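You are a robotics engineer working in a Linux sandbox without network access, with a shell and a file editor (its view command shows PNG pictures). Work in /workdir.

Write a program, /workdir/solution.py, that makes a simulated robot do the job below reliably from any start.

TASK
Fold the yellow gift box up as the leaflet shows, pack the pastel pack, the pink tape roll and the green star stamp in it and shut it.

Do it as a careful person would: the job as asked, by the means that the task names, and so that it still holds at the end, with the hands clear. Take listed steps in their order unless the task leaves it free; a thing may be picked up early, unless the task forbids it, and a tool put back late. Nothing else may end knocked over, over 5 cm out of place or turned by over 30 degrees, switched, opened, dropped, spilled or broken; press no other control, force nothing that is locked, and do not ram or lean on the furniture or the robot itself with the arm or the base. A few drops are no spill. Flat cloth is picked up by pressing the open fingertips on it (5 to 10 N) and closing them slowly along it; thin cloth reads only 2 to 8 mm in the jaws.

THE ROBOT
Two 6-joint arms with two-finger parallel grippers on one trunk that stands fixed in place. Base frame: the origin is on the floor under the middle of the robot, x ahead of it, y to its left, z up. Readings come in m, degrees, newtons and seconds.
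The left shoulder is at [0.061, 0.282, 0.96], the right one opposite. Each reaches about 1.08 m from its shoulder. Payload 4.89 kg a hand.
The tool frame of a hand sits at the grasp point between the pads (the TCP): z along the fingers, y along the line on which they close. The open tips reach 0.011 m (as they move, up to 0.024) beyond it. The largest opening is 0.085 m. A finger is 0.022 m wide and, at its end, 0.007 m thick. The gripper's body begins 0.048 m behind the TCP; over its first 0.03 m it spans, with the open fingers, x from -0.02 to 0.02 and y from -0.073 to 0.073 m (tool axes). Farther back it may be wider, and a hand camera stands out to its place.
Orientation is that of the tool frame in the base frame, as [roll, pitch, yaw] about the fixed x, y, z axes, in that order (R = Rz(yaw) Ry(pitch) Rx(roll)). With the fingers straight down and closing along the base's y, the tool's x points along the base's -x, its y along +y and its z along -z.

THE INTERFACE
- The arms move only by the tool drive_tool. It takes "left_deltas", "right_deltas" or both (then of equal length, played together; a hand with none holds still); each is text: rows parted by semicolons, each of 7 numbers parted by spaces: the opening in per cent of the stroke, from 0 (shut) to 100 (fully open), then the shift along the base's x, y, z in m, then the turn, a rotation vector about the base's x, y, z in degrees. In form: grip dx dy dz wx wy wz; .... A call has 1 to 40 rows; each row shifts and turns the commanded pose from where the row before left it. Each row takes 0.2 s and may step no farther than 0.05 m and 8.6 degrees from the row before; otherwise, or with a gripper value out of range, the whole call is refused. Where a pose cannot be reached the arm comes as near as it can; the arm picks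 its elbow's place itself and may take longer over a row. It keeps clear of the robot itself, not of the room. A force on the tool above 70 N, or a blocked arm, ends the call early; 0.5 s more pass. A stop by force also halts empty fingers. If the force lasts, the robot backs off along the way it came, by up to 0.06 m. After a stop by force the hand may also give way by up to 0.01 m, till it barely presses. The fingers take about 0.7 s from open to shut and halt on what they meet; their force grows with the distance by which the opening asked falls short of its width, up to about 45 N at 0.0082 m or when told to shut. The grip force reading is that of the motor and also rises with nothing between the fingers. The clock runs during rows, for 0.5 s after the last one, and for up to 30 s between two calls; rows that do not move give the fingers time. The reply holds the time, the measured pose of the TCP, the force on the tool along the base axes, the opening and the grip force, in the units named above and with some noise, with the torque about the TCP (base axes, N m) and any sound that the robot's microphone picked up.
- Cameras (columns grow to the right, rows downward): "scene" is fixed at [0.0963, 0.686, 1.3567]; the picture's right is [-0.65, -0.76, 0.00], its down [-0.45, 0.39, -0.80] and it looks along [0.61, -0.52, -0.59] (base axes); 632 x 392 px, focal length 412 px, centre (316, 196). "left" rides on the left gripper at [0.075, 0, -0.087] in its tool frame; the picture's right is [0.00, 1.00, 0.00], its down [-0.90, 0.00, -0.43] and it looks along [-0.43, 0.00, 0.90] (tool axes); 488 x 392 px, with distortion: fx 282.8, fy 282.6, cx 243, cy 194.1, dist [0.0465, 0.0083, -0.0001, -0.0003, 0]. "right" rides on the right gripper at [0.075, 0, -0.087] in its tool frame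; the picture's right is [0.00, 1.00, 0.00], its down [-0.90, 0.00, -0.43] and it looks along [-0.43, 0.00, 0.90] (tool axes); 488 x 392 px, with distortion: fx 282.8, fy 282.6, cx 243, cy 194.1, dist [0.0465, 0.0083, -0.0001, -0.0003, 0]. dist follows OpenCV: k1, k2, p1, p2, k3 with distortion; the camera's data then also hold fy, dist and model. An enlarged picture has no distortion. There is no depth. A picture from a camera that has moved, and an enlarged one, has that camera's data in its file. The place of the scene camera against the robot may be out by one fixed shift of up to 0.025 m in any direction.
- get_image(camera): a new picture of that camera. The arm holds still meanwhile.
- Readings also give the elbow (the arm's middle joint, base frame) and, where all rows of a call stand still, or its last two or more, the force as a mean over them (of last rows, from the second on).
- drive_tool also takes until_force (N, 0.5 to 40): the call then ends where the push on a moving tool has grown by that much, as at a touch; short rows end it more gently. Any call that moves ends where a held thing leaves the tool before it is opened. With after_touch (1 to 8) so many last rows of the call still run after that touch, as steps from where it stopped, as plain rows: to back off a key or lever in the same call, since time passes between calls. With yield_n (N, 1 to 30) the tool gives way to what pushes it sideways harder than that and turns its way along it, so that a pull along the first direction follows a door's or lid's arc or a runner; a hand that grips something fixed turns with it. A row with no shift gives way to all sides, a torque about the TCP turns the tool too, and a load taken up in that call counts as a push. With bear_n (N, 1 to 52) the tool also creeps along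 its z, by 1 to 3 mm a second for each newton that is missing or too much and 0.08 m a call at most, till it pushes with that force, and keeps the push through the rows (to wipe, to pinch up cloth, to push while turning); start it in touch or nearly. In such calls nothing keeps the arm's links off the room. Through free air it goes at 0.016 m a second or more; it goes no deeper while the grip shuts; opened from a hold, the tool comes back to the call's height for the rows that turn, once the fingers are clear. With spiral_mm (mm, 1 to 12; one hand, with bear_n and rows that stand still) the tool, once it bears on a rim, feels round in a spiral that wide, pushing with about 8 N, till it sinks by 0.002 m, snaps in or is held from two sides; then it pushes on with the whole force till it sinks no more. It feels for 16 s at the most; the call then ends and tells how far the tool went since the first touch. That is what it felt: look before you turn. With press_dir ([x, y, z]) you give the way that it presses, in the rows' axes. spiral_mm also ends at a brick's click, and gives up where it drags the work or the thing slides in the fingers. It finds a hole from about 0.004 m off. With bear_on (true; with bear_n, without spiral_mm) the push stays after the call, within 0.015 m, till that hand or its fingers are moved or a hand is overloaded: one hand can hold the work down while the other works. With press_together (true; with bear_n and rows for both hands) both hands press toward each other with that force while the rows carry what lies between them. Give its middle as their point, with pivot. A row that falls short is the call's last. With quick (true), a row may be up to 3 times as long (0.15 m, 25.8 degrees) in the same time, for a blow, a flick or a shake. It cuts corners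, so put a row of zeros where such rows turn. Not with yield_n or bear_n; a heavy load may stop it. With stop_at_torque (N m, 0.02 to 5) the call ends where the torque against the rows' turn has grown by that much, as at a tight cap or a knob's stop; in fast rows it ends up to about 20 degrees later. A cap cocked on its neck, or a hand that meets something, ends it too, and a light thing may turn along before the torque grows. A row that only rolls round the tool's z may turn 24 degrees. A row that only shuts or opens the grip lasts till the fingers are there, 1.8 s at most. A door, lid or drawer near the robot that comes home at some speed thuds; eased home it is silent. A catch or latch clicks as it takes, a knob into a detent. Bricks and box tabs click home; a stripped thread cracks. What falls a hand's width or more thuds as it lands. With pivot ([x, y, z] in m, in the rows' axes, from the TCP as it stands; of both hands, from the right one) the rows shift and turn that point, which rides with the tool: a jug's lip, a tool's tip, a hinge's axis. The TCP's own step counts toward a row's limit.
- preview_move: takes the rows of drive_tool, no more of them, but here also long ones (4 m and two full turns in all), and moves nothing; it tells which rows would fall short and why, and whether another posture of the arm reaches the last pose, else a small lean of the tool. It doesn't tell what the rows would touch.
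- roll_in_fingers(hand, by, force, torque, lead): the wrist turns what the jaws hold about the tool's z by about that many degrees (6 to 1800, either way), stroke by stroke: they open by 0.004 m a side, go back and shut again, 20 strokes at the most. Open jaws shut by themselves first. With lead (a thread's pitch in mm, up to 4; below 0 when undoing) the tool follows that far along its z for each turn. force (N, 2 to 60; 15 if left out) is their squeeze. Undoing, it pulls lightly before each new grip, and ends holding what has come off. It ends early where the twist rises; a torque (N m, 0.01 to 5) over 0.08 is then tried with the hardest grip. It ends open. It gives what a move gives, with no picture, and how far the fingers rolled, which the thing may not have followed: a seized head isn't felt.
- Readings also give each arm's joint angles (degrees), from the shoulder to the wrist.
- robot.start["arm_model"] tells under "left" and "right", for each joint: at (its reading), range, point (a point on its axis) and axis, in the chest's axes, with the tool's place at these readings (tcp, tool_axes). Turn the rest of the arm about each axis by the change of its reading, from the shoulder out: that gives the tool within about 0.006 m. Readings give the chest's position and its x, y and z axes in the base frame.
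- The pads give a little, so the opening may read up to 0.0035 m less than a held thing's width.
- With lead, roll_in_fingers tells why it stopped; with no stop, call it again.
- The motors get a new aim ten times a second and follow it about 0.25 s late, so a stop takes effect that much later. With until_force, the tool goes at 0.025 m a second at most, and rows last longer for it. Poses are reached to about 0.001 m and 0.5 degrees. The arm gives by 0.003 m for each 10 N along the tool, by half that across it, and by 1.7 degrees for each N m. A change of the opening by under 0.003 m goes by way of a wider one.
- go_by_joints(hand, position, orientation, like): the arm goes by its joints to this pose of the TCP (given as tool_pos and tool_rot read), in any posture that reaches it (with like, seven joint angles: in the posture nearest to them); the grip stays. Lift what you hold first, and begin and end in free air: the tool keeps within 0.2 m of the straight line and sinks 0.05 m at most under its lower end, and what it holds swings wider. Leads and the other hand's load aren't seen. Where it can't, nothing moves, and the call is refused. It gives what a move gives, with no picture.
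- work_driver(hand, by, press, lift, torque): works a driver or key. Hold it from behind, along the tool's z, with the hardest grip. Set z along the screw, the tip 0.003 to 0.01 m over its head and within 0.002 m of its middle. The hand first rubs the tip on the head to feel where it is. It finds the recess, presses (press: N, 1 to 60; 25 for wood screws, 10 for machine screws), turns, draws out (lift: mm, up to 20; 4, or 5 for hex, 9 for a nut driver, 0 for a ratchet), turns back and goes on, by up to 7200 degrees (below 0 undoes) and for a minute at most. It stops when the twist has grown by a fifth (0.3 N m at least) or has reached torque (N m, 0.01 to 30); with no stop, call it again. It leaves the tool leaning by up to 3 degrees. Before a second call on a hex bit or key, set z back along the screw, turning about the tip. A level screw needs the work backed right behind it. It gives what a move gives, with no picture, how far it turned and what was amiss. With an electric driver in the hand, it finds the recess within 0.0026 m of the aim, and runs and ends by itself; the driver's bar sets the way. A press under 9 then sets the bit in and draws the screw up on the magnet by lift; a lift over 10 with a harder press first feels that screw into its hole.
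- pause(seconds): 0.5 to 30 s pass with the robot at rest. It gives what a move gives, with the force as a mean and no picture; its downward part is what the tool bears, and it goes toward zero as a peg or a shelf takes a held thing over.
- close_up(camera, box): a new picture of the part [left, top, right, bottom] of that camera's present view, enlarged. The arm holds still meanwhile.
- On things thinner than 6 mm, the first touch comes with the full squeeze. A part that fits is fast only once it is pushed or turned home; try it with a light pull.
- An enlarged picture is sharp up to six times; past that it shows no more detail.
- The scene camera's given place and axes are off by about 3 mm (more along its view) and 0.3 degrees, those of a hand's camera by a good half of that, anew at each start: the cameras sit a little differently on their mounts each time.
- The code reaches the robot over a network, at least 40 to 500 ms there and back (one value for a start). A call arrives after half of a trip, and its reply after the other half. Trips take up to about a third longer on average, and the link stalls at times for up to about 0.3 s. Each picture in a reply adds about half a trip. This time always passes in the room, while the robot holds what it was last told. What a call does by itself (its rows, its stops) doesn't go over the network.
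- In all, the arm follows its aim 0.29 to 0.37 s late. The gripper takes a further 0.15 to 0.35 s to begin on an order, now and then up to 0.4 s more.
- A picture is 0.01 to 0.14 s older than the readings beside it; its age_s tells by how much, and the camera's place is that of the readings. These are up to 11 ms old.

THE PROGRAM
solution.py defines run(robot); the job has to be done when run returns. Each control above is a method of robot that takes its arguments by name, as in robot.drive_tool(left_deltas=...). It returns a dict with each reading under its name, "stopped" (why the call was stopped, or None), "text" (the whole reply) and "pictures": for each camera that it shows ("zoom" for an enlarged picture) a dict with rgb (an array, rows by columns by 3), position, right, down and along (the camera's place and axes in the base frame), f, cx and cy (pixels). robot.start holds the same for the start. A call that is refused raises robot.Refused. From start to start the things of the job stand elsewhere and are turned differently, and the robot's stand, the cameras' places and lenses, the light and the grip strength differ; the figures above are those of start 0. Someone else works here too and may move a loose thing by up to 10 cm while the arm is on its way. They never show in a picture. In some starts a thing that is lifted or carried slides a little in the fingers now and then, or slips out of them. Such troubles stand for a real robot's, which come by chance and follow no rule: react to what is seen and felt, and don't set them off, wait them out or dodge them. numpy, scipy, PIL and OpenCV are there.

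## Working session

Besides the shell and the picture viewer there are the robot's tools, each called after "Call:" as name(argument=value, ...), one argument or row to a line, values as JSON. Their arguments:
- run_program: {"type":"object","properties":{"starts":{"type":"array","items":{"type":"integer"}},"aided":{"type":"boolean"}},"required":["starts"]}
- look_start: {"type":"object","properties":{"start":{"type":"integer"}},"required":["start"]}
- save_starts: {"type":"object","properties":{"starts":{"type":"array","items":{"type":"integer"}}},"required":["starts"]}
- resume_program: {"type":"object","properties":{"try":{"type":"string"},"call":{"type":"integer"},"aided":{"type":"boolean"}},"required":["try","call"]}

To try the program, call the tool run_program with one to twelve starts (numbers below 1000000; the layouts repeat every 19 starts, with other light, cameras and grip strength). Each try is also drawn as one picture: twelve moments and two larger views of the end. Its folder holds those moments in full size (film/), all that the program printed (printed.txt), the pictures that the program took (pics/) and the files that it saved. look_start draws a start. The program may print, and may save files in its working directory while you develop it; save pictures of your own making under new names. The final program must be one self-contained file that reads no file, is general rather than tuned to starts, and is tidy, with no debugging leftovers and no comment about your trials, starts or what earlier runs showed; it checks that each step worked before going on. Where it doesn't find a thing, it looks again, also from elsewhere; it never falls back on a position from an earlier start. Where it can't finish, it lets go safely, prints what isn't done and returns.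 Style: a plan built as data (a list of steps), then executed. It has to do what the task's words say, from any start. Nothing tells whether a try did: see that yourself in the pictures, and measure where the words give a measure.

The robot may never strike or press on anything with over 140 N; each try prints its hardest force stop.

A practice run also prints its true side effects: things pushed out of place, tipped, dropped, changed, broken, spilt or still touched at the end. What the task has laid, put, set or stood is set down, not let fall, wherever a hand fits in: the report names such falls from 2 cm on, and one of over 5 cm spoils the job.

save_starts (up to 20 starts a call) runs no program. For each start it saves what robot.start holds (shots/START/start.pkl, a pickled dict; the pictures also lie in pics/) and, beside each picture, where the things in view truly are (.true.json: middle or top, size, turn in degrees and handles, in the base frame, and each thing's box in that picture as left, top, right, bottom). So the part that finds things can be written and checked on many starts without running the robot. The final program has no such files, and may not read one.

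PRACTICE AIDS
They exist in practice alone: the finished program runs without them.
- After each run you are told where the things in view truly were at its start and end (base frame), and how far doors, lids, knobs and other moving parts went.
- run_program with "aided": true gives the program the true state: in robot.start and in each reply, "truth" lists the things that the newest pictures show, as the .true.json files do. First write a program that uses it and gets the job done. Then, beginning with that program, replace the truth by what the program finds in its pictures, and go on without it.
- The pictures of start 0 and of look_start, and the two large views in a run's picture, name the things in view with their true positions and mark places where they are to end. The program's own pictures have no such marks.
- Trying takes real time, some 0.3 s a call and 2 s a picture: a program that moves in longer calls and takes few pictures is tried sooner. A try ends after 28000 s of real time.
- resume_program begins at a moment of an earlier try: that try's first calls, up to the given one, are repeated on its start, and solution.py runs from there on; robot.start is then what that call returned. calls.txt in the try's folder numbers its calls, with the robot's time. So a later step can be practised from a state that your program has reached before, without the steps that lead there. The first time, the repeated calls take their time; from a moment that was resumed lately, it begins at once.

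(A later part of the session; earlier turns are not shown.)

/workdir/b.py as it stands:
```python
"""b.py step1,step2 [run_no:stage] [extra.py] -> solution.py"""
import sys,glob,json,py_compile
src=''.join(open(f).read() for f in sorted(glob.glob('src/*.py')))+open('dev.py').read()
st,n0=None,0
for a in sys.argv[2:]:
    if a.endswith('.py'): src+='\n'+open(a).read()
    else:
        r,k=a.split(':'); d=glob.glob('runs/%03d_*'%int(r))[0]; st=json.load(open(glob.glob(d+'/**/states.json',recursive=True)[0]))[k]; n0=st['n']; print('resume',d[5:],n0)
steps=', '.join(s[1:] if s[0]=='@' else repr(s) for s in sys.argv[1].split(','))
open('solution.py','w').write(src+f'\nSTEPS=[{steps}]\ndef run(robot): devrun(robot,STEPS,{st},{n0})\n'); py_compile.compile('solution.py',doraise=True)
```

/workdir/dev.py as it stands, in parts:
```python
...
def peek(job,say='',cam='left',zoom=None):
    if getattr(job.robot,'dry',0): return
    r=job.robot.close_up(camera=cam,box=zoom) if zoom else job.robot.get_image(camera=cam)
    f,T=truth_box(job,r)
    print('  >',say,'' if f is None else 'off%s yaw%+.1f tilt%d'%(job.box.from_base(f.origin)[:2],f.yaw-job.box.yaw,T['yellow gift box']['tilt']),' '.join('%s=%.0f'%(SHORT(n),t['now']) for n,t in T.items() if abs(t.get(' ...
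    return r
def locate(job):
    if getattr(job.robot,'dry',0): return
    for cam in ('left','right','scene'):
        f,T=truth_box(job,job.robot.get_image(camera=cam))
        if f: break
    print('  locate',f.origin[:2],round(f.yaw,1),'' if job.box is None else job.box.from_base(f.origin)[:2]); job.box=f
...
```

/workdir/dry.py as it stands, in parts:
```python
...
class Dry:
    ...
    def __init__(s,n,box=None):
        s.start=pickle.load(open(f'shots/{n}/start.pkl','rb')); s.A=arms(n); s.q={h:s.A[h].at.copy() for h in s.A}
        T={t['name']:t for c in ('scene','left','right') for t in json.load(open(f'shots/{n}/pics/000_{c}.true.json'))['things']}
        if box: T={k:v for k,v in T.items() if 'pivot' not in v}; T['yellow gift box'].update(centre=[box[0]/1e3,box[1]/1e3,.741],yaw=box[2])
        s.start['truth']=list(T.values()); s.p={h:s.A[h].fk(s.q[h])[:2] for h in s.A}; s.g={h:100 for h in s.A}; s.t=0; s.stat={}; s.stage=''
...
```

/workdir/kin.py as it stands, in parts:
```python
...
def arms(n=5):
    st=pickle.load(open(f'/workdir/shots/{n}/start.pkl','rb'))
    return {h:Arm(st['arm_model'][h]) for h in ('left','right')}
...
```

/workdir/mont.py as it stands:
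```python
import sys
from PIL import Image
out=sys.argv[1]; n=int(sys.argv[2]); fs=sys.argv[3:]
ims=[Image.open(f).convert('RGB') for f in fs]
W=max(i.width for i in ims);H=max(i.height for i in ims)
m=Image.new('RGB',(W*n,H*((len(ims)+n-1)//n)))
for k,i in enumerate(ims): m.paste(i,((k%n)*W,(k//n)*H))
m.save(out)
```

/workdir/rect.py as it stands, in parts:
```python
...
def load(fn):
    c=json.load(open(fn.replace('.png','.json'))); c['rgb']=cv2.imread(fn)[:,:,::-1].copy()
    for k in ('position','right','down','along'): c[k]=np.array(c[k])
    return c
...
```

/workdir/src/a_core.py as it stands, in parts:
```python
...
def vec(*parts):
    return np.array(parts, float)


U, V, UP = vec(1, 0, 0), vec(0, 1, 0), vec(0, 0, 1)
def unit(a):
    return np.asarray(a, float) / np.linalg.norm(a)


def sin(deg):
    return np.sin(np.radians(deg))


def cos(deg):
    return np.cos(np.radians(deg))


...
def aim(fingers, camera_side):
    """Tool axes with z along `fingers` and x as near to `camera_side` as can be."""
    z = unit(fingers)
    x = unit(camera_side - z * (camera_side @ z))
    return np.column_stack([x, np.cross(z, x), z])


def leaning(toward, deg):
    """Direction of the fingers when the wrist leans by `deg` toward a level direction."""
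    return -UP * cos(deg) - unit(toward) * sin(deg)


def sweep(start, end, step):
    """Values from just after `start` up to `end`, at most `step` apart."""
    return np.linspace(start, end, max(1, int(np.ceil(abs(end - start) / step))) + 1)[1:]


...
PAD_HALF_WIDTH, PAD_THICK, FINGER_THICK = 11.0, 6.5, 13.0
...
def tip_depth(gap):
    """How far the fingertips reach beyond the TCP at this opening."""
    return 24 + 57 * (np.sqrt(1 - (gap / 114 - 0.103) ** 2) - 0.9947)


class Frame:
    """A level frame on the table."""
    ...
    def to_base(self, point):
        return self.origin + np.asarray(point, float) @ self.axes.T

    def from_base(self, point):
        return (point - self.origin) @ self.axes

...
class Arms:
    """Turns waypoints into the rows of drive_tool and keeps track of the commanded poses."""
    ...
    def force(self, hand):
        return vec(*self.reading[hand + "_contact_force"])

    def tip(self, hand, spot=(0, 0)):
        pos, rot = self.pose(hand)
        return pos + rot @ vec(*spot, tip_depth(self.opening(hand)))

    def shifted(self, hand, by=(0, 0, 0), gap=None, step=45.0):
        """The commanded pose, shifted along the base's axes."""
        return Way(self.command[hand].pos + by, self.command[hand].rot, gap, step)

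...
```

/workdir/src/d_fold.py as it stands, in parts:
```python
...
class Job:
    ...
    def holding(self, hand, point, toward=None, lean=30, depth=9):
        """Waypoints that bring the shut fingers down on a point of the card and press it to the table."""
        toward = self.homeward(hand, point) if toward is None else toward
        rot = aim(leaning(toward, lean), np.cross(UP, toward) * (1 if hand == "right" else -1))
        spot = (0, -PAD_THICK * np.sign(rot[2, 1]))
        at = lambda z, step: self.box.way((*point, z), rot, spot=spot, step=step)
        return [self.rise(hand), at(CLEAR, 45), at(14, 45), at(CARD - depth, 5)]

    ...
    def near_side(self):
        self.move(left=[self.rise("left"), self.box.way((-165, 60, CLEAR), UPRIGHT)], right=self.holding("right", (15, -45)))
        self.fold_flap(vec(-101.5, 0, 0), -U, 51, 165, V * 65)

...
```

```bash
cd /workdir && python3 - <<'E'
s=open('src/d_fold.py').read()
s=s.replace('''right=self.holding("right", (15, -45)))''','''right=self.holding("right", (15, -45), self.box.axes.T @ vec(-0.5, -0.87, 0)))''')
s=s.replace('''(1 if hand == "right" else -1))''','''(1 if hand == "right" or toward @ V > 0.9 else -1))''')
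open('src/d_fold.py','w').write(s)
import json
for n in range(19):
    T={t['name']:t for c in ('scene','left','right') for t in json.load(open(f'shots/{n}/pics/000_{c}.true.json'))['things']}
    b=T['yellow gift box']; print(n,[round(x*1e3) for x in b['centre'][:2]],b['yaw'],*[(k.split()[-1],[round(x*1e3) for x in T[k]['centre'][:2]],T[k]['yaw']) for k in ('pastel pack','pink tape roll','green star stamp','wooden board') if k in T])
E
python3 b.py near_side,draw_near,far_side,back_ears,front_ears && python3 dry.py
```

```text
0 [778, 266] 19.0 ('pack', [848, -118], 93.0) ('roll', [939, -103], 87.0) ('stamp', [1000, -145], 75.0)
1 [802, 263] -6.0 ('pack', [804, -106], -30.0) ('roll', [767, -191], -36.0) ('stamp', [700, -219], -48.0) ('board', [766, -159], -36.0)
2 [780, 273] -10.0 ('pack', [703, -67], 90.0) ('roll', [795, -58], 84.0) ('stamp', [853, -102], 72.0) ('board', [768, -75], 84.0)
3 [801, 128] -10.0 ('pack', [732, -259], 30.0) ('roll', [787, -333], 24.0) ('stamp', [777, -406], 12.0) ('board', [758, -318], 24.0)
4 [764, 204] -5.0 ('pack', [832, -200], -127.0) ('roll', [753, -154], -133.0) ('stamp', [733, -83], -145.0) ('board', [785, -156], -133.0)
5 [680, 185] 0.0 ('pack', [695, -135], 87.0) ('roll', [787, -130], 81.0) ('stamp', [843, -177], 69.0) ('board', [759, -145], 81.0)
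6 [774, 257] -18.0 ('pack', [701, -241], 174.0) ('roll', [699, -149], 168.0) ('stamp', [749, -95], 156.0) ('board', [714, -177], 168.0)
7 [807, 219] 17.0 ('pack', [723, -112], 8.0) ('roll', [746, -201], 2.0) ('stamp', [710, -265], -10.0) ('board', [725, -177], 2.0)
8 [782, 51] -19.0 ('pack', [873, -301], -77.0) ('roll', [786, -332], -83.0) ('stamp', [719, -302], -95.0)
9 [691, 272] 26.0 ('pack', [708, -95], 108.0) ('roll', [792, -57], 102.0) ('stamp', [862, -81], 90.0) ('board', [772, -82], 102.0)
10 [719, 244] 4.0 ('pack', [668, -173], 138.0) ('roll', [721, -98], 132.0) ('stamp', [793, -83], 120.0) ('board', [716, -129], 132.0)
11 [821, 201] 1.0 ('pack', [742, -244], -164.0) ('roll', [706, -159], -170.0) ('stamp', [732, -91], 178.0) ('board', [730, -180], -170.0)
12 [691, 284] 6.0 ('pack', [602, -55], 108.0) ('roll', [685, -16], 102.0) ('stamp', [755, -40], 90.0) ('board', [665, -41], 102.0)
13 [695, 188] 1.0 ('pack', [778, -142], 94.0) ('roll', [869, -124], 88.0) ('stamp', [931, -164], 76.0)
14 [787, 127] -1.0 ('pack', [858, -157], -75.0) ('roll', [772, -191], -81.0) ('stamp', [704, -163], -93.0) ('board', [794, -167], -81.0)
15 [816, 216] 2.0 ('pack', [841, -188], -38.0) ('roll', [793, -267], -44.0) ('stamp', [722, -286], -56.0) ('board', [796, -235], -44.0)
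16 [834, 148] 10.0 ('pack', [875, -132], -77.0) ('roll', [789, -163], -83.0) ('stamp', [721, -133], -95.0) ('board', [811, -140], -83.0)
17 [755, 103] 2.0 ('pack', [809, -175], 17.0) ('roll', [845, -260], 11.0) ('stamp', [820, -329], -1.0)
18 [740, 196] -17.0 ('pack', [794, -132], -86.0) ('roll', [704, -150], -92.0) ('stamp', [642, -110], -104.0) ('board', [729, -130], -92.0)
               0        1        5        7        8        9        12       16       x        x        x       
near_side       29/37    58/39    51/79    31/40    68/79    18/57    44/60    39/48    67/18    12/60     1/91   (8, 4) w2 69 t 23
draw_near       59/37    83/39    77/79    60/40    88/79    52/57    71/60    67/48    87/18    58/60    53/91   (8, 7) w2 67 t 14
far_side        78/45    78/42    78/69    78/39    78/32    78/70    78/69    78/32    78/43    78/31    78/65   (6, 8) w2 67 t 23
back_ears       38/62    37/60    38/83    38/59    36/57    38/82    38/82    36/57    37/60    36/56    37/81   (8, 7) w2 80 t 12
front_ears      52/25    51/22    52/70    49/36    45/54    54/52    54/50    46/51    52/2  !  45/53    49/77   (8, 8) w2 65 t 22 ('right', [29.0, 87.0, 2.0, 113.0, 85.0, -10.0])
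```

```bash
cd /workdir && sed -i 's/self.fold_flap(vec(-101.5, 0, 0), -U, 51, 165, V \* 65)/self.fold_flap(vec(-101.5, 25, 0), -U, 51, 165, V * 45)/' src/d_fold.py && python3 b.py near_side,draw_near,far_side,back_ears,front_ears && python3 dry.py | head -2
```

```text
               0        1        5        7        8        9        12       16       x        x        x       
near_side       34/37    63/39    56/79    36/40    71/79    26/57    49/60    44/48    70/18    33/60    26/91   (8, 7) w2 69 t 22
```

Call:
run_program(
  starts=[5,9],
  aided=true,
)

```text
start 5: the program ran to its end; ended at 95 s after 32 calls; force stops 0; side effects: gift box is still touched; picture: runs/012_start5/film.png
truly, at the start (base frame, m): yellow gift box middle [0.68, 0.185, 0.741], turned 0.0 degrees; pastel pack middle [0.695, -0.135, 0.754], turned 87.0 degrees; yellow gift box inside top [0.68, 0.187, 0.743], turned 0.0 degrees; pink tape roll middle [0.787, -0.13, 0.754], turned 81.0 degrees; green star stamp middle [0.843, -0.177, 0.755], turned 69.0 degrees; yellow gift box left side middle [0.553, 0.186, 0.741], turned to 0.0 degrees (shut 90.0, open 0.0); yellow gift box left back ear middle [0.553, 0.307, 0.741], turned to 0.0 degrees (shut 90.0, open 0.0); yellow gift box back wall middle [0.68, 0.308, 0.741], turned to -0.0 degrees (shut 90.0, open 0.0); wooden board middle [0.759, -0.145, 0.745], turned 81.0 degrees; yellow gift box left front ear middle [0.553, 0.063, 0.741], turned to -0.0 degrees (shut 90.0, open 0.0); yellow gift box front wall middle [0.68, 0.063, 0.741], turned to -0.0 degrees (shut 90.0, open 0.0); yellow gift box left lid wing middle [0.563, 0.428, 0.741], turned to 0.0 degrees (shut 90.0, open 0.0); yellow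 gift box lid middle [0.68, 0.425, 0.741], turned to 0.0 degrees (shut 90.0, open 0.0); yellow gift box right side middle [0.807, 0.185, 0.741], turned to 0.0 degrees (shut 90.0, open 0.0); yellow gift box right back ear middle [0.807, 0.307, 0.741], turned to 0.0 degrees (shut 90.0, open 0.0); yellow gift box wall top middle [0.68, 0.034, 0.741], turned to -0.0 degrees (shut 90.0, open 0.0)
truly, at the end (base frame, m): yellow gift box middle [0.682, 0.186, 0.741], turned 0.0 degrees; yellow gift box inside top [0.682, 0.188, 0.743], turned 0.0 degrees; green star stamp middle [0.843, -0.177, 0.755], turned 69.0 degrees; yellow gift box back wall middle [0.683, 0.309, 0.741], turned to 0.0 degrees (shut 90.0, open 0.0); yellow gift box front wall middle [0.682, 0.064, 0.742], turned to 0.0 degrees (shut 90.0, open 0.0); yellow gift box right front ear middle [0.808, 0.063, 0.746], turned to 0.0 degrees (shut 90.0, open 0.0); yellow gift box wall top middle [0.682, 0.035, 0.742], turned to -0.0 degrees (shut 90.0, open 0.0); yellow gift box right side middle [0.809, 0.186, 0.746], turned to 10.8 degrees (shut 90.0, open 0.0); yellow gift box inner wall middle [0.681, 0.007, 0.742], turned to -0.0 degrees (shut 90.0, open 0.0); yellow gift box left side middle [0.555, 0.187, 0.742], turned to 0.1 degrees (shut 90.0, open 0.0); yellow gift box right back ear middle [0.809, 0.308, 0.746], turned to 0.0 degrees (shut 90.0, open 0.0); yellow gift box left back ear middle [0.556, 0.309, 0.742], turned to 0.0 degrees (shut 90.0, open 0.0); yellow gift box lid middle [0.683, 0.426, 0.742], turned to -0.0 degrees (shut 90.0, open 0.0); yellow gift box left front ear middle [0.555, 0.065, 0.742], turned to 0.0 degrees (shut 90.0, open 0.0); yellow gift box right lid wing middle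 [0.8, 0.429, 0.742], turned to 0.0 degrees (shut 90.0, open 0.0); yellow gift box left lid wing middle [0.566, 0.43, 0.742], turned to 0.0 degrees (shut 90.0, open 0.0)
truly, parts that move: yellow gift box left side turns from 90 (shut) to 0 (open) degrees: 0 at the start, 0 to 0.1 on the way, 0.1 at the end; yellow gift box left back ear turns from 90 (shut) to 0 (open) degrees: 0 at the start, 0 to 0 on the way, 0 at the end; yellow gift box back wall turns from 90 (shut) to 0 (open) degrees: -0 at the start, -0 to -0 on the way, 0 at the end; yellow gift box left front ear turns from 90 (shut) to 0 (open) degrees: -0 at the start, -0 to -0 on the way, 0 at the end; yellow gift box front wall turns from 90 (shut) to 0 (open) degrees: -0 at the start, -0 to -0 on the way, 0 at the end; yellow gift box left lid wing turns from 90 (shut) to 0 (open) degrees: 0 at the start, 0 to 0 on the way, 0 at the end; yellow gift box lid turns from 90 (shut) to 0 (open) degrees: 0 at the start, 0 to 0 on the way, -0 at the end; yellow gift box right side turns from 90 (shut) to 0 (open) degrees: 0 at the start, 0 to 10.8 on the way, 10.8 at the end
== near_side #0 rt0
#1 t6 l[-165.1 60.3 110.4] F[-0.1 0.6 0.2] e[-0.1 0.3 0.4] w0.1 r[18. -40.1 3.9] F[-2.5 -2.4 13.1] e[0.2 -0.1 6.9] w0.1
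#2 t12 l[-171.6 24.2 2.4] F[-0.2 0.6 0.1] e[-0.1 -0.8 0.4] w0.1
  > cranked off[5. 1.] yaw-0.9 tilt0 
#4 t18 l[-74.7 69.9 13.2] F[0.9 -0.3 -0.2] e[-0.5 -0.1 0.2] w0.1
  > peak off[5. 1.] yaw-0.9 tilt0 
#6 t22 l[-127.1 70.6 110. ] F[-0.5 0.3 -0.6] e[0.4 0.6 0. ] w0.1
  > done off[5. 1.] yaw-0.9 tilt0 
== draw_near #7 rt27
#8 t25 r[-39.3 -119.9 108.3] F[-0.1 0.2 0. ] e[0.7 0.1 -1.7] w0.1
#9 t29 l[-101.2 29.8 22.3] F[0.2 0. 0.9] e[0.3 -0.2 0.3] w40.2
#10 t31 l[-101.3 29.8 20.9] F[-0.7 -0.7 -0.1] e[0.2 -0.2 0.4] w0.0
#11 t33 l[-145.7 75.6 22.1] F[0.1 -0.3 -0.2] e[0.8 0.6 0.1] w0.0
#12 t35 l[-100.6 30.5 22.5] F[-0.1 -0.1 0.1] e[0.9 0.5 0.1] w30.1
#13 t36 l[-100.5 31.6 109.9] F[-0.1 0.7 0.3] e[1. 1.6 -0.1] w30.1
  locate [685. 186.] -0.9 [ 50. -44.]
== far_side #14 rt40
#15 t40 l[170.4 60.3 108.9] F[-0.5 1. -0.2] e[0.5 0.3 -1.1] w0.2
#16 t44 r[-25.4 -41.1 3.7] F[-2.9 -2.1 14.6] e[0.4 -0.2 6.7] w0.1
#17 t50 l[171.7 0.9 1.1] F[-0.2 -0.2 0.5] e[0.2 0.9 -0.9] w0.2
  > cranked off[-3. -0.] yaw+0.6 tilt0 rs=11
#19 t56 l[73.7 65.9 12.9] F[0.2 0.2 0.7] e[-0.5 0.9 -0.1] w0.2
  > peak off[-3. -0.] yaw+0.6 tilt0 rs=11
#21 t60 l[127.3 65.2 109.5] F[-1. 0.1 0.2] e[-0.2 0.2 -0.5] w0.2
  > done off[-3. -0.] yaw+0.9 tilt0 rs=11
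== back_ears #22 rt69
#23 t66 l[60.4 92.5 82.1] F[0.2 0.1 -0.3] e[0.3 0.9 0.1] w0.2
  > ear off[-3.  1.] yaw+0.9 tilt0 rs=11
#25 t72 l[-60.5 91.6 82.3] F[0.1 -0.2 -0.2] e[-0.4 0. 0.3] w0.2
  > ear off[-3.  1.] yaw+0.6 tilt0 rs=11
== front_ears #26 rt87
#27 t78 l[-59.6 92.3 109.8] F[-0.4 -0.5 -0.2] e[0.6 0.7 -0.2] w0.2 r[-59.9 -159.6 109.4] F[-0.1 0.2 0.2] e[0.1 0.3 -0.7] w0.1
#28 t81 l[1.1 39.8 3.3] F[-4.7 0.6 12.2] e[1. 0.8 4.8] w0.2
#29 t88 r[-61.1 -91.8 81.1] F[0.1 0.3 0. ] e[-0.7 -0.9 -0.9] w0.1
  > ear off[-3. -0.] yaw+0.6 tilt0 rs=11
#31 t94 r[61.5 -90.4 81.7] F[0. -0.7 0. ] e[-0. -1.9 -0.3] w0.1
  > ear off[-3. -0.] yaw+0.6 tilt0 rs=11

start 9: the program ran to its end; ended at 85 s after 32 calls; force stops 0; side effects: gift box is still touched; picture: runs/012_start9/film.png
truly, at the start (base frame, m): yellow gift box middle [0.691, 0.272, 0.741], turned 26.0 degrees; pastel pack middle [0.708, -0.095, 0.754], turned 108.0 degrees; yellow gift box inside top [0.69, 0.273, 0.743], turned 26.0 degrees; pink tape roll middle [0.792, -0.057, 0.754], turned 102.0 degrees; green star stamp middle [0.862, -0.081, 0.755], turned 90.0 degrees; yellow gift box left side middle [0.577, 0.216, 0.741], turned to 0.0 degrees (shut 90.0, open 0.0); yellow gift box left back ear middle [0.523, 0.325, 0.741], turned to 0.0 degrees (shut 90.0, open 0.0); yellow gift box back wall middle [0.637, 0.382, 0.741], turned to -0.0 degrees (shut 90.0, open 0.0); wooden board middle [0.772, -0.082, 0.745], turned 102.0 degrees; yellow gift box left front ear middle [0.631, 0.106, 0.741], turned to -0.0 degrees (shut 90.0, open 0.0); yellow gift box front wall middle [0.745, 0.162, 0.741], turned to -0.0 degrees (shut 90.0, open 0.0); yellow face cloth middle [0.691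, -0.42, 0.755]; yellow gift box left lid wing middle [0.479, 0.438, 0.741], turned to 0.0 degrees (shut 90.0, open 0.0); yellow gift box lid middle [0.585, 0.486, 0.741], turned to -0.0 degrees (shut 90.0, open 0.0); yellow gift box wall top middle [0.758, 0.136, 0.741], turned to -0.0 degrees (shut 90.0, open 0.0); yellow gift box right side middle [0.805, 0.328, 0.741], turned to 0.0 degrees (shut 90.0, open 0.0)
truly, at the end (base frame, m): yellow gift box middle [0.69, 0.272, 0.741], turned 27.0 degrees; yellow gift box inside top [0.69, 0.274, 0.743], turned 27.0 degrees; green star stamp middle [0.862, -0.081, 0.755], turned 90.0 degrees; yellow gift box back wall middle [0.635, 0.381, 0.741], turned to 0.0 degrees (shut 90.0, open 0.0); yellow gift box front wall middle [0.745, 0.163, 0.742], turned to 0.1 degrees (shut 90.0, open 0.0); yellow gift box wall top middle [0.758, 0.137, 0.742], turned to -0.0 degrees (shut 90.0, open 0.0); yellow gift box right front ear middle [0.859, 0.22, 0.742], turned to 0.0 degrees (shut 90.0, open 0.0); yellow gift box right side middle [0.804, 0.329, 0.742], turned to 0.1 degrees (shut 90.0, open 0.0); yellow gift box right back ear middle [0.749, 0.438, 0.742], turned to 0.1 degrees (shut 90.0, open 0.0); yellow gift box left side middle [0.577, 0.215, 0.742], turned to 0.2 degrees (shut 90.0, open 0.0); yellow gift box inner wall middle [0.771, 0.112, 0.742], turned to -0.0 degrees (shut 90.0, open 0.0); yellow gift box left back ear middle [0.522, 0.324, 0.742], turned to 0.0 degrees (shut 90.0, open 0.0); yellow gift box lid middle [0.583, 0.486, 0.741], turned to -0.0 degrees (shut 90.0, open 0.0); yellow gift box right lid wing middle [0.686, 0.542, 0.742], turned to 0.0 degrees (shut 90.0, open 0.0); yellow gift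 box left lid wing middle [0.477, 0.436, 0.742], turned to 0.0 degrees (shut 90.0, open 0.0); leaflet middle [1.006, 0.33, 0.873], turned -84.0 degrees
truly, parts that move: yellow gift box left side turns from 90 (shut) to 0 (open) degrees: 0 at the start, 0 to 0.3 on the way, 0.2 at the end; yellow gift box left back ear turns from 90 (shut) to 0 (open) degrees: 0 at the start, 0 to 0 on the way, 0 at the end; yellow gift box back wall turns from 90 (shut) to 0 (open) degrees: -0 at the start, -0 to -0 on the way, 0 at the end; yellow gift box left front ear turns from 90 (shut) to 0 (open) degrees: -0 at the start, -0 to -0 on the way, 0 at the end; yellow gift box front wall turns from 90 (shut) to 0 (open) degrees: -0 at the start, -0 to 0.1 on the way, 0.1 at the end; yellow gift box left lid wing turns from 90 (shut) to 0 (open) degrees: 0 at the start, 0 to 0 on the way, 0 at the end; yellow gift box lid turns from 90 (shut) to 0 (open) degrees: -0 at the start, -0 to -0 on the way, -0 at the end; yellow gift box wall top turns from 90 (shut) to 0 (open) degrees: -0 at the start, -0 to -0 on the way, -0 at the end
== near_side #0 rt0
#1 t6 l[-164.3 60.5 108.4] F[-0.5 -0.3 -0.3] e[0.7 0.6 -1.6] w0.0 r[18.7 -42. 3.9] F[-2.6 -2.3 12.1] e[-1.1 -0.1 6.9] w0.0
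#2 t12 l[-172.5 26. 3.3] F[0.4 0.6 -0.4] e[-1. 1. 1.3] w0.0
  > cranked off[ 5.4 -0.4] yaw-0.4 tilt0 
#4 t17 l[-74.7 70.6 13.7] F[-0.3 -0.4 0.4] e[-0.5 0.7 0.7] w0.0
  > peak off[ 5.4 -0.4] yaw-0.4 tilt0 
#6 t21 l[-127.9 68.6 109.7] F[-0.2 0.7 -0.8] e[-0.4 -1.3 -0.3] w0.0
  > done off[ 5.4 -0.4] yaw-0.4 tilt0 
== draw_near #7 rt26
#8 t23 r[-41.5 -119.8 112.1] F[-0.2 0.1 -0.8] e[-1.6 0.2 2. ] w0.0
#9 t26 l[-102.1 29.3 21.4] F[-0.5 -0.4 -0.3] e[-0.5 -0.7 -0.6] w40.3
#10 t28 l[-102. 29.4 19.8] F[-0.5 -0.6 1.1] e[-0.4 -0.5 -0.7] w0.0
#11 t30 l[-99.4 132.4 21.4] F[-0.9 0.6 0.7] e[-0.9 0.6 -0.6] w0.0
#12 t32 l[-102.5 29.9 21.8] F[0.1 0.8 0. ] e[-1. 0. -0.6] w30.0
#13 t33 l[-103.3 28.3 109.9] F[-0.2 0.4 -0.1] e[-1.8 -1.6 -0.1] w30.0
  locate [695. 274.] 25.5 [ 49. -43.]
== far_side #14 rt37
#15 t37 l[169.7 60.6 110.1] F[0.8 -0.3 0.2] e[-0.3 0.5 0.1] w0.1
#16 t40 r[-27.1 -42.4 3.7] F[-3.6 -0.8 12. ] e[-2.5 0.6 6.7] w0.0
#17 t46 l[171.6 -0.4 2.3] F[-0.1 0.4 0.1] e[0.1 -0.4 0.3] w0.1
  > cranked off[-5.4  0.3] yaw+1.2 tilt0 
#19 t51 l[74.3 65.5 13.1] F[0. 0.8 0.5] e[0.1 0.5 0.1] w0.1
  > peak off[-5.4  0.3] yaw+1.3 tilt0 
#21 t54 l[127.7 64.7 108.6] F[0.4 0.7 -1.1] e[0.2 -0.3 -1.4] w0.1
  > done off[-5.4  0.3] yaw+1.3 tilt0 
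== back_ears #22 rt64
#23 t60 l[59.2 91.1 82.2] F[0.1 -0.3 -0.7] e[-0.9 -0.5 0.2] w0.1
  > ear off[-5.4  0.3] yaw+1.2 tilt0 
#25 t66 l[-61.7 91. 81.7] F[0.7 -0.3 0.5] e[-1.6 -0.5 -0.3] w0.1
  > ear off[-5.4  0.3] yaw+1.2 tilt0 
== front_ears #26 rt81
#27 t70 l[-61.7 90.7 109.7] F[0.6 0.6 0. ] e[-1.6 -0.9 -0.3] w0.1 r[-60.6 -160.5 110.3] F[-0.3 0.3 0.9] e[-0.6 -0.5 0.3] w0.0
#28 t73 l[-0.3 38.7 3.4] F[-2.4 -0.2 12. ] e[-0.4 -0.3 4.9] w0.1
#29 t79 r[-63. -92. 83.9] F[-0.4 0.4 -0.5] e[-2.7 -1.1 1.9] w0.0
  > ear off[-5.4  0.3] yaw+1.2 tilt0 
#31 t85 r[59.9 -89.4 81.8] F[0.7 -0.7 -0.4] e[-1.4 -0.1 -0.3] w0.0
  > ear off[-5.4  0.3] yaw+1.2 tilt0
```

```bash
cd /workdir
cat > src/d_fold.py <<'E'


# ---------------------------------------------------------------- folding

CARD = 2.7
AXIS = CARD / 2
SHOULDERS = {"left": vec(60, 420, 0), "right": vec(60, -420, 0)}
UPRIGHT = aim(-UP, -U)
CLEAR = 110
GIVE = vec(0.3, 0.3, 0.48)


class Job:
    def __init__(self, robot):
        self.robot, self.arms = robot, Arms(robot)
        self.box = None

    def move(self, options=None, **ways):
        return self.arms.move(ways, **(options or {}))

    def rise(self, hand, height=CLEAR):
        """The waypoint straight above the hand with its tips at least this high."""
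        command = self.arms.command[hand]
        low = self.box.from_base(command.pos + command.rot[:, 2] * tip_depth(command.gap))[2]
        return self.arms.shifted(hand, UP * max(0, height - low))

    def park(self, hand):
        side = 1 if hand == "left" else -1
        return [self.rise(hand), self.box.way((-100, 260 * side, 200), UPRIGHT)]

    def homeward(self, hand, point):
        """The level direction from a point of the box to this arm's shoulder, in the box frame."""
        way = self.box.from_base(SHOULDERS[hand]) - vec(*point, 0)
        return unit(vec(*way[:2], 0))

    def felt(self, hand):
        return self.arms.force(hand) @ self.box.axes

    def nudge(self, hand, by):
        """Shift the hand along the box's axes and let it settle."""
        self.move(**{hand: [self.arms.shifted(hand, self.box.axes @ by, step=6)] * 3})

    def hold(self, hand, point, toward, against=0 * U, lean=30, force=40, **other):
        """Press the card to the table with the shut fingers, braced against a coming push."""
        rot = aim(leaning(toward, lean), np.cross(UP, toward) * (1 if hand == "right" or toward @ V > 0.9 else -1))
        spot = (0, -PAD_THICK * np.sign(rot[2, 1]))
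        at = lambda z, step, aside=0: self.box.way(vec(*point, z) + aside, rot, spot=spot, step=step)
        aside = self.homeward(hand, point) * 0.085 * force - against * GIVE
        self.move(**{hand: [self.rise(hand), at(CLEAR, 45), at(14, 45), at(0, 5)] + [at(CARD - force * GIVE[2], 6, aside)] * 3}, **other)
        for _ in range(3):
            missing = UP * force + against - self.felt(hand)
            if np.linalg.norm(missing) < 5:
                break
            self.nudge(hand, -missing * GIVE)

    def crank(self, hand, hinge, out, length, rot, spot, force=14, to=40):
        """Lift a flat flap: the fingertip presses on its edge and carries it round by friction.

        It ends on the table again, just outside the edge, which the crease now keeps in the air.
        """
        at = lambda radius, z, step: self.box.way(hinge + out * radius + UP * z, rot, spot=spot, step=step)
        radius = length - force * GIVE[0] - 2
        self.move(**{hand: [self.rise(hand), at(length + 7, CLEAR, 45), at(length + 7, 10, 45), at(length + 7, -2.5, 5),
                            at(length + 7, -2.5, 5)] + [at(radius, -2.5, 4)] * 3})
        for _ in range(4):
            missing = force - self.felt(hand) @ out
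            if missing < 1.5:
                break
            radius -= missing * GIVE[0] + 1
            self.move(**{hand: [at(radius, -2.5, 4)] * 3})
        moved = (self.box.from_base(self.arms.tip(hand, spot)) - hinge) @ out - length
        self.box = Frame(self.box.to_base(out * moved), self.box.yaw)
        radius -= moved
        arc = lambda radius, angle: at(radius * cos(angle), AXIS + radius * sin(angle), 45)
        self.move(**{hand: [arc(radius, angle) for angle in sweep(0, to, 300 / length)]})
        self.move(**{hand: [arc(length + 8, to + 2), arc(length + 14, to / 2), at(length + 8, 2, 45)]})

    def over(self, hinge, out, length, rot, spot, peak, start=11, margin=9):
        """Take a flap whose edge is off the table up and over to `peak` degrees."""
        ways = []
        for angle in [start, *sweep(start, peak, 400 / length)]:
            along, outside = out * cos(angle) + UP * sin(angle), out * sin(angle) - UP * cos(angle)
            point = hinge + UP * AXIS + outside * AXIS
            if angle < 90:
                point = point + along * length - UP * margin - out * np.interp(angle, (35, 80), (6, 0))
            else:
                point = point + along * (length - margin)
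            ways.append(self.box.way(point, rot, spot=spot, step=45 if ways else 5))
        return ways

    def fold_flap(self, hinge, out, length, peak, aside=0):
        """With the left hand: raise a flat flap and bend it over so far that it stays upright."""
        rot = aim(-UP, -U if abs(out @ U) > 0.5 else V)
        spot = (-PAD_HALF_WIDTH * np.sign(out @ rot[:, 0]), 0)
        self.crank("left", hinge, out, length, rot, spot)
        self.peek('cranked')
        hinge = hinge + aside
        self.move(left=[self.box.way(hinge + out * (length + 8) + UP * 2, rot, spot=spot)] + self.over(hinge, out, length, rot, spot, peak))
        self.peek('peak')
        self.move(left=self.over(hinge, out, length, rot, spot, 100, start=peak)[1:] + [self.box.way(hinge + out * 15 + UP * 45, rot, spot=spot), self.box.way(hinge + out * 15 + UP * CLEAR, rot, spot=spot)])
        self.peek('done')

    def near_side(self):
        self.hold("right", (15, -45), self.box.axes.T @ vec(-0.5, -0.87, 0), U * 7, left=[self.rise("left"), self.box.way((-170, 60, CLEAR), UPRIGHT)])
        self.fold_flap(vec(-101.5, 25, 0), -U, 51, 165, V * 45)

    def shift_box(self, hand, grip, rot, thick, target):
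        """Pinch a standing wall at `grip` and slide the box to the frame `target`."""
        self.move(**{hand: [self.rise(hand), self.box.way(grip + UP * 80, rot, 40), self.box.way(grip, rot, 40, step=25)]})
        self.move(**{hand: [self.arms.shifted(hand, gap=0)]})
        away = Frame(self.box.origin + self.box.axes @ V * 25, self.box.yaw)
        self.move(**{hand: [away.way(grip, rot, 0, step=15), target.way(grip, rot, 0, step=15)]})
        self.box = target
        self.move(**{hand: [self.arms.shifted(hand, gap=30)]})

    def draw_near(self):
        x, y, z = self.box.origin
        self.home = self.box
        self.move(right=[self.rise("right"), self.box.way((-40, -120, CLEAR), self.box.axes.T @ self.arms.command["right"].rot)])
        target = Frame((max(min(x - 45, 740), x - 95), max(y + 45, 180), z), 0)
        self.shift_box("left", vec(-101.5, 30, 22), aim(-UP, V), CARD, target)
        self.move(left=[self.rise("left")])
        self.locate()

    def far_side(self):
        self.move(left=[self.rise("left"), self.box.way((170, 60, CLEAR), UPRIGHT)])
        self.hold("right", (-20, -45), self.homeward("right", (-20, -45)), U * -7)
        self.fold_flap(vec(101.5, 0, 0), U, 51, 165, V * 65)

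    def ear_ways(self, side, end, rot, peak=152):
        """Swing an ear in round its upright crease. side: -1 near, 1 far; end: -1 front, 1 back."""
        hinge, ways = vec(101.5 * side, 93.5 * end, 27), []
        corners = [rot @ vec(a * w, b * t, -back) for a in (-1, 1) for b in (-1, 1)
                   for w, t, back in ((PAD_HALF_WIDTH, PAD_THICK, 0), (PAD_HALF_WIDTH, PAD_THICK, 24), (8, FINGER_THICK, 7), (8, FINGER_THICK, 24))]
        for angle in [-15, *sweep(-15, peak, 12)]:
            along = V * end * cos(angle) - U * side * sin(angle)
            outside = U * side * cos(angle) + V * end * sin(angle)
            reach = max(-corner @ outside for corner in corners)
            ways.append(self.box.way(hinge + along * 38 + outside * (AXIS + reach), rot))
        above = lambda way: way._replace(pos=way.pos + UP * 55)
        return [above(ways[0])] + ways + ways[-2:-5:-1] + [above(ways[-4])]

    def back_ears(self):
        for side in (1, -1):
            self.move(left=self.ear_ways(side, 1, UPRIGHT))
            self.peek('ear')

    def front_ears(self):
        self.move(right=[self.rise("right"), self.box.way((-60, -160, CLEAR), aim(leaning(-U, 20), -U))], left=[self.rise("left")])
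        self.hold("left", (0, 45), V, lean=25, force=25)
        for side in (-1, 1):
            toward = self.homeward("right", (100 * side, -100))
            self.move(right=self.ear_ways(side, -1, aim(leaning(toward, 25 if side > 0 else 10), toward)))
            self.peek('ear', 'right')
E
python3 b.py near_side,draw_near,far_side,back_ears,front_ears
```

```text
(no output)
```

Call:
run_program(
  starts=[5],
  aided=true,
)

```text
start 5: the program ran to its end; ended at 112 s after 39 calls; force stops 0; side effects: gift box is still touched; picture: runs/013_start5/film.png
truly, at the start (base frame, m): yellow gift box middle [0.68, 0.185, 0.741], turned 0.0 degrees; pastel pack middle [0.695, -0.135, 0.754], turned 87.0 degrees; yellow gift box inside top [0.68, 0.187, 0.743], turned 0.0 degrees; pink tape roll middle [0.787, -0.13, 0.754], turned 81.0 degrees; green star stamp middle [0.843, -0.177, 0.755], turned 69.0 degrees; yellow gift box left side middle [0.553, 0.186, 0.741], turned to 0.0 degrees (shut 90.0, open 0.0); yellow gift box left back ear middle [0.553, 0.307, 0.741], turned to 0.0 degrees (shut 90.0, open 0.0); yellow gift box back wall middle [0.68, 0.308, 0.741], turned to -0.0 degrees (shut 90.0, open 0.0); wooden board middle [0.759, -0.145, 0.745], turned 81.0 degrees; yellow gift box left front ear middle [0.553, 0.063, 0.741], turned to -0.0 degrees (shut 90.0, open 0.0); yellow gift box front wall middle [0.68, 0.063, 0.741], turned to -0.0 degrees (shut 90.0, open 0.0); yellow gift box left lid wing middle [0.563, 0.428, 0.741], turned to 0.0 degrees (shut 90.0, open 0.0); yellow gift box lid middle [0.68, 0.425, 0.741], turned to 0.0 degrees (shut 90.0, open 0.0); yellow gift box right side middle [0.807, 0.185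, 0.741], turned to 0.0 degrees (shut 90.0, open 0.0); yellow gift box right back ear middle [0.807, 0.307, 0.741], turned to 0.0 degrees (shut 90.0, open 0.0); yellow gift box wall top middle [0.68, 0.034, 0.741], turned to -0.0 degrees (shut 90.0, open 0.0)
truly, at the end (base frame, m): yellow gift box middle [0.636, 0.232, 0.741], turned -2.0 degrees; pastel pack middle [0.695, -0.135, 0.754], turned 87.0 degrees; yellow gift box inside top [0.636, 0.234, 0.743], turned -2.0 degrees; pink tape roll middle [0.787, -0.13, 0.754], turned 81.0 degrees; green star stamp middle [0.843, -0.177, 0.755], turned 69.0 degrees; yellow gift box back wall middle [0.64, 0.354, 0.741], turned to 0.1 degrees (shut 90.0, open 0.0); yellow gift box right front ear middle [0.749, 0.108, 0.764], turned to -18.9 degrees (shut 90.0, open 0.0); yellow gift box left side middle [0.531, 0.236, 0.767], turned to 82.1 degrees (shut 90.0, open 0.0); yellow gift box front wall middle [0.632, 0.11, 0.742], turned to 0.5 degrees (shut 90.0, open 0.0); yellow gift box right side middle [0.743, 0.229, 0.766], turned to 76.2 degrees (shut 90.0, open 0.0); yellow gift box wall top middle [0.631, 0.081, 0.742], turned to -0.0 degrees (shut 90.0, open 0.0); yellow gift box left back ear middle [0.521, 0.354, 0.765], turned to -28.3 degrees (shut 90.0, open 0.0); yellow gift box right back ear middle [0.756, 0.349, 0.764], turned to -18.8 degrees (shut 90.0, open 0.0); yellow gift box inner wall middle [0.63, 0.053, 0.742], turned to 0.3 degrees (shut 90.0, open 0.0); yellow gift box left front ear middle [0.52, 0.114, 0.766], turned to -13.2 degrees (shut 90.0, open 0.0); yellow gift box lid middle [0.643, 0.471, 0.742], turned to -0.1 degrees (shut 90.0, open 0.0)
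truly, parts that move: yellow gift box left side turns from 90 (shut) to 0 (open) degrees: 0 at the start, 0 to 156.8 on the way, 82.1 at the end; yellow gift box left back ear turns from 90 (shut) to 0 (open) degrees: 0 at the start, -61 to 0.1 on the way, -28.3 at the end; yellow gift box back wall turns from 90 (shut) to 0 (open) degrees: -0 at the start, -0.1 to 0.3 on the way, 0.1 at the end; yellow gift box left front ear turns from 90 (shut) to 0 (open) degrees: -0 at the start, -61 to -0 on the way, -13.2 at the end; yellow gift box front wall turns from 90 (shut) to 0 (open) degrees: -0 at the start, -0 to 0.5 on the way, 0.5 at the end; yellow gift box left lid wing turns from 90 (shut) to 0 (open) degrees: 0 at the start, 0 to 0 on the way, 0 at the end; yellow gift box lid turns from 90 (shut) to 0 (open) degrees: 0 at the start, -0.4 to 0.1 on the way, -0.1 at the end; yellow gift box right side turns from 90 (shut) to 0 (open) degrees: 0 at the start, 0 to 149.9 on the way, 76.2 at the end
3.2 25.1 0. ] F[-19.4 0.2 12. ] e[-5.5 0.1 2.5] w0.0
#5 t17 l[-153.6 25.1 30.6] F[-18.6 -0.4 6.5] e[-6.1 0.1 0.2] w0.0
#6 t19 l[-170.7 24.8 1.7] F[0.5 0.6 1.3] e[0.9 -0.2 -0.3] w0.0
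  > cranked off[-0.3  0. ] yaw+0.0 tilt0 ls=13
#8 t26 l[-76.5 70.2 21.9] F[-18.5 0.3 23.6] e[-4. 0.2 8.4] w0.0
  > peak off[-0.3  0. ] yaw-0.3 tilt0 lbe=-61 ls=157 lfe=-61
#10 t30 l[-127.2 70.2 109.8] F[0.3 0.2 -0.1] e[0.3 0.2 -0.2] w0.0
  > done off[-0.3  0. ] yaw-0.3 tilt0 lbe=-34 ls=82 lfe=-34
== draw_near #11 rt41
#12 t32 r[-39.6 -119.6 110.1] F[-0.6 0.3 -0.2] e[0.3 0.4 0. ] w0.0
#13 t37 l[-101.2 30.5 21.1] F[-0.3 -0.3 0.9] e[0.4 0.5 -0.9] w40.0
#14 t39 l[-101.3 30.5 19.5] F[0.2 0.6 0.3] e[0.3 0.5 -0.9] w3.0
#15 t41 l[-145.9 75.9 20.7] F[-1. -0.1 0.6] e[0.7 0.9 -1.2] w3.0
#16 t43 l[-100.8 30.8 21.3] F[-0.1 -0.7 0.2] e[0.8 0.8 -1.2] w30.2
#17 t45 l[-101.5 30.9 108.9] F[-0.9 0. 0.1] e[0.1 0.9 -1.2] w30.2
  locate [636. 230.] 0.0 [0.7 0. ]
== far_side #18 rt57
#19 t48 l[170.6 59.9 108.7] F[0.1 0. 0.5] e[0.6 0. -1.3] w0.2
#20 t52 r[-16.1 -40.7 3.4] F[-3.1 1.5 28.3] e[-0.1 2.3 16.4] w0.0
#21 t54 r[-16.1 -40.6 3.3] F[-10.7 -3.2 39.9] e[-1.3 1.8 21.9] w0.0
#22 t58 l[163.8 0.1 0.2] F[17.6 -2.3 3.5] e[6. 0.1 2.7] w0.2
#23 t61 l[151.1 0.7 33.6] F[14.5 1.9 4.2] e[4.1 0.7 3.7] w0.2
#24 t63 l[171.7 0.2 0.7] F[-0.6 -0.2 -1. ] e[0.2 0.2 -1.3] w0.2
  > cranked off[-0.3  1. ] yaw+0.3 tilt0 rs=16 ls=82 lfe=-34 lbe=-34
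#26 t70 l[78.2 65.4 24.2] F[9.8 -0.7 21.5] e[5.5 0.4 10.7] w0.2
  > peak off[-0.3  1. ] yaw+0.3 tilt0 rbe=-36 rs=150 ls=82 lfe=-34 rfe=-36 lbe=-34
#28 t74 l[128. 65.6 108.9] F[-0.7 -0.5 -0.2] e[0.5 0.6 -1.1] w0.2
  > done off[-0.3  1. ] yaw+0.3 tilt0 ls=82 lfe=-34 rbe=-29 rs=81 rfe=-29 lbe=-34
== back_ears #29 rt102
#30 t80 l[59.8 91.8 80.1] F[-0.5 -0.5 0.2] e[-0.3 0.2 -1.9] w0.2
  > ear off[1.7 0. ] yaw-0.3 tilt0 ls=82 rbe=-19 lfe=-34 rs=82 rfe=-29
#32 t86 l[-60.5 92.2 80.4] F[0.1 0.9 -0.3] e[-0.4 0.6 -1.6] w0.2
  > ear off[1.7 0. ] yaw-0.3 tilt0 ls=77 lbe=-29 lfe=-34 rs=82 rfe=-29
== front_ears #33 rt127
#34 t93 l[-60. 91.6 108.8] F[-0.6 0. -0.7] e[0.1 0. -1.2] w0.2 r[-59.3 -159.9 109.1] F[0.4 0.1 -0.7] e[0.7 0. -0.9] w0.0
#35 t97 l[0.4 39.2 2.9] F[-1.2 -3. 27.8] e[2.4 -0.2 9.4] w0.2
#36 t103 r[-59.9 -90.3 81.7] F[-0.4 -0.1 -0.2] e[0.4 0.6 -0.3] w0.0
  > ear off[-0.3  2. ] yaw-1.8 tilt0 lfe=-13 ls=82 rs=82 rbe=-19 lbe=-28 rfe=-29
#38 t111 r[62.5 -88.8 81. ] F[0.6 -0.1 -0.3] e[0.9 -0.3 -1. ] w0.0
  > ear off[-0.3  2. ] yaw-1.8 tilt0 rfe=-19 ls=82 rs=76 lbe=-28 rbe=-19 lfe=-13
```

```bash
cd /workdir && head -8 runs/013_start5/printed.txt; ls runs/013_start5/pics | grep png; python3 mont.py tmp/m.png 3 $(ls runs/013_start5/pics/*.png | head -9)
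```

```text
== near_side #0 rt0
#1 t7 l[-170.1 60.2 110.3] F[-0.1 0.6 0.2] e[-0.1 0.2 0.3] w0.0 r[18. -40.1 3.4] F[5.5 3.7 26.8] e[4.2 1.9 16.3] w0.0
#2 t9 r[17.9 -40.1 3.3] F[1.9 -1.7 37.4] e[4.6 0.7 22.5] w0.0
#3 t10 r[17.9 -40.1 3.3] F[7.4 0.9 40.4] e[6. 1.1 23.7] w0.0
#4 t14 l[-163.2 25.1 0. ] F[-19.4 0.2 12. ] e[-5.5 0.1 2.5] w0.0
#5 t17 l[-153.6 25.1 30.6] F[-18.6 -0.4 6.5] e[-6.1 0.1 0.2] w0.0
#6 t19 l[-170.7 24.8 1.7] F[0.5 0.6 1.3] e[0.9 -0.2 -0.3] w0.0
  > cranked off[-0.3  0. ] yaw+0.0 tilt0 ls=13
000_left.png
000_right.png
000_scene.png
009_left.png
013_left.png
015_left.png
025_left.png
034_left.png
038_left.png
040_left.png
043_left.png
046_left.png
052_right.png
055_right.png
```

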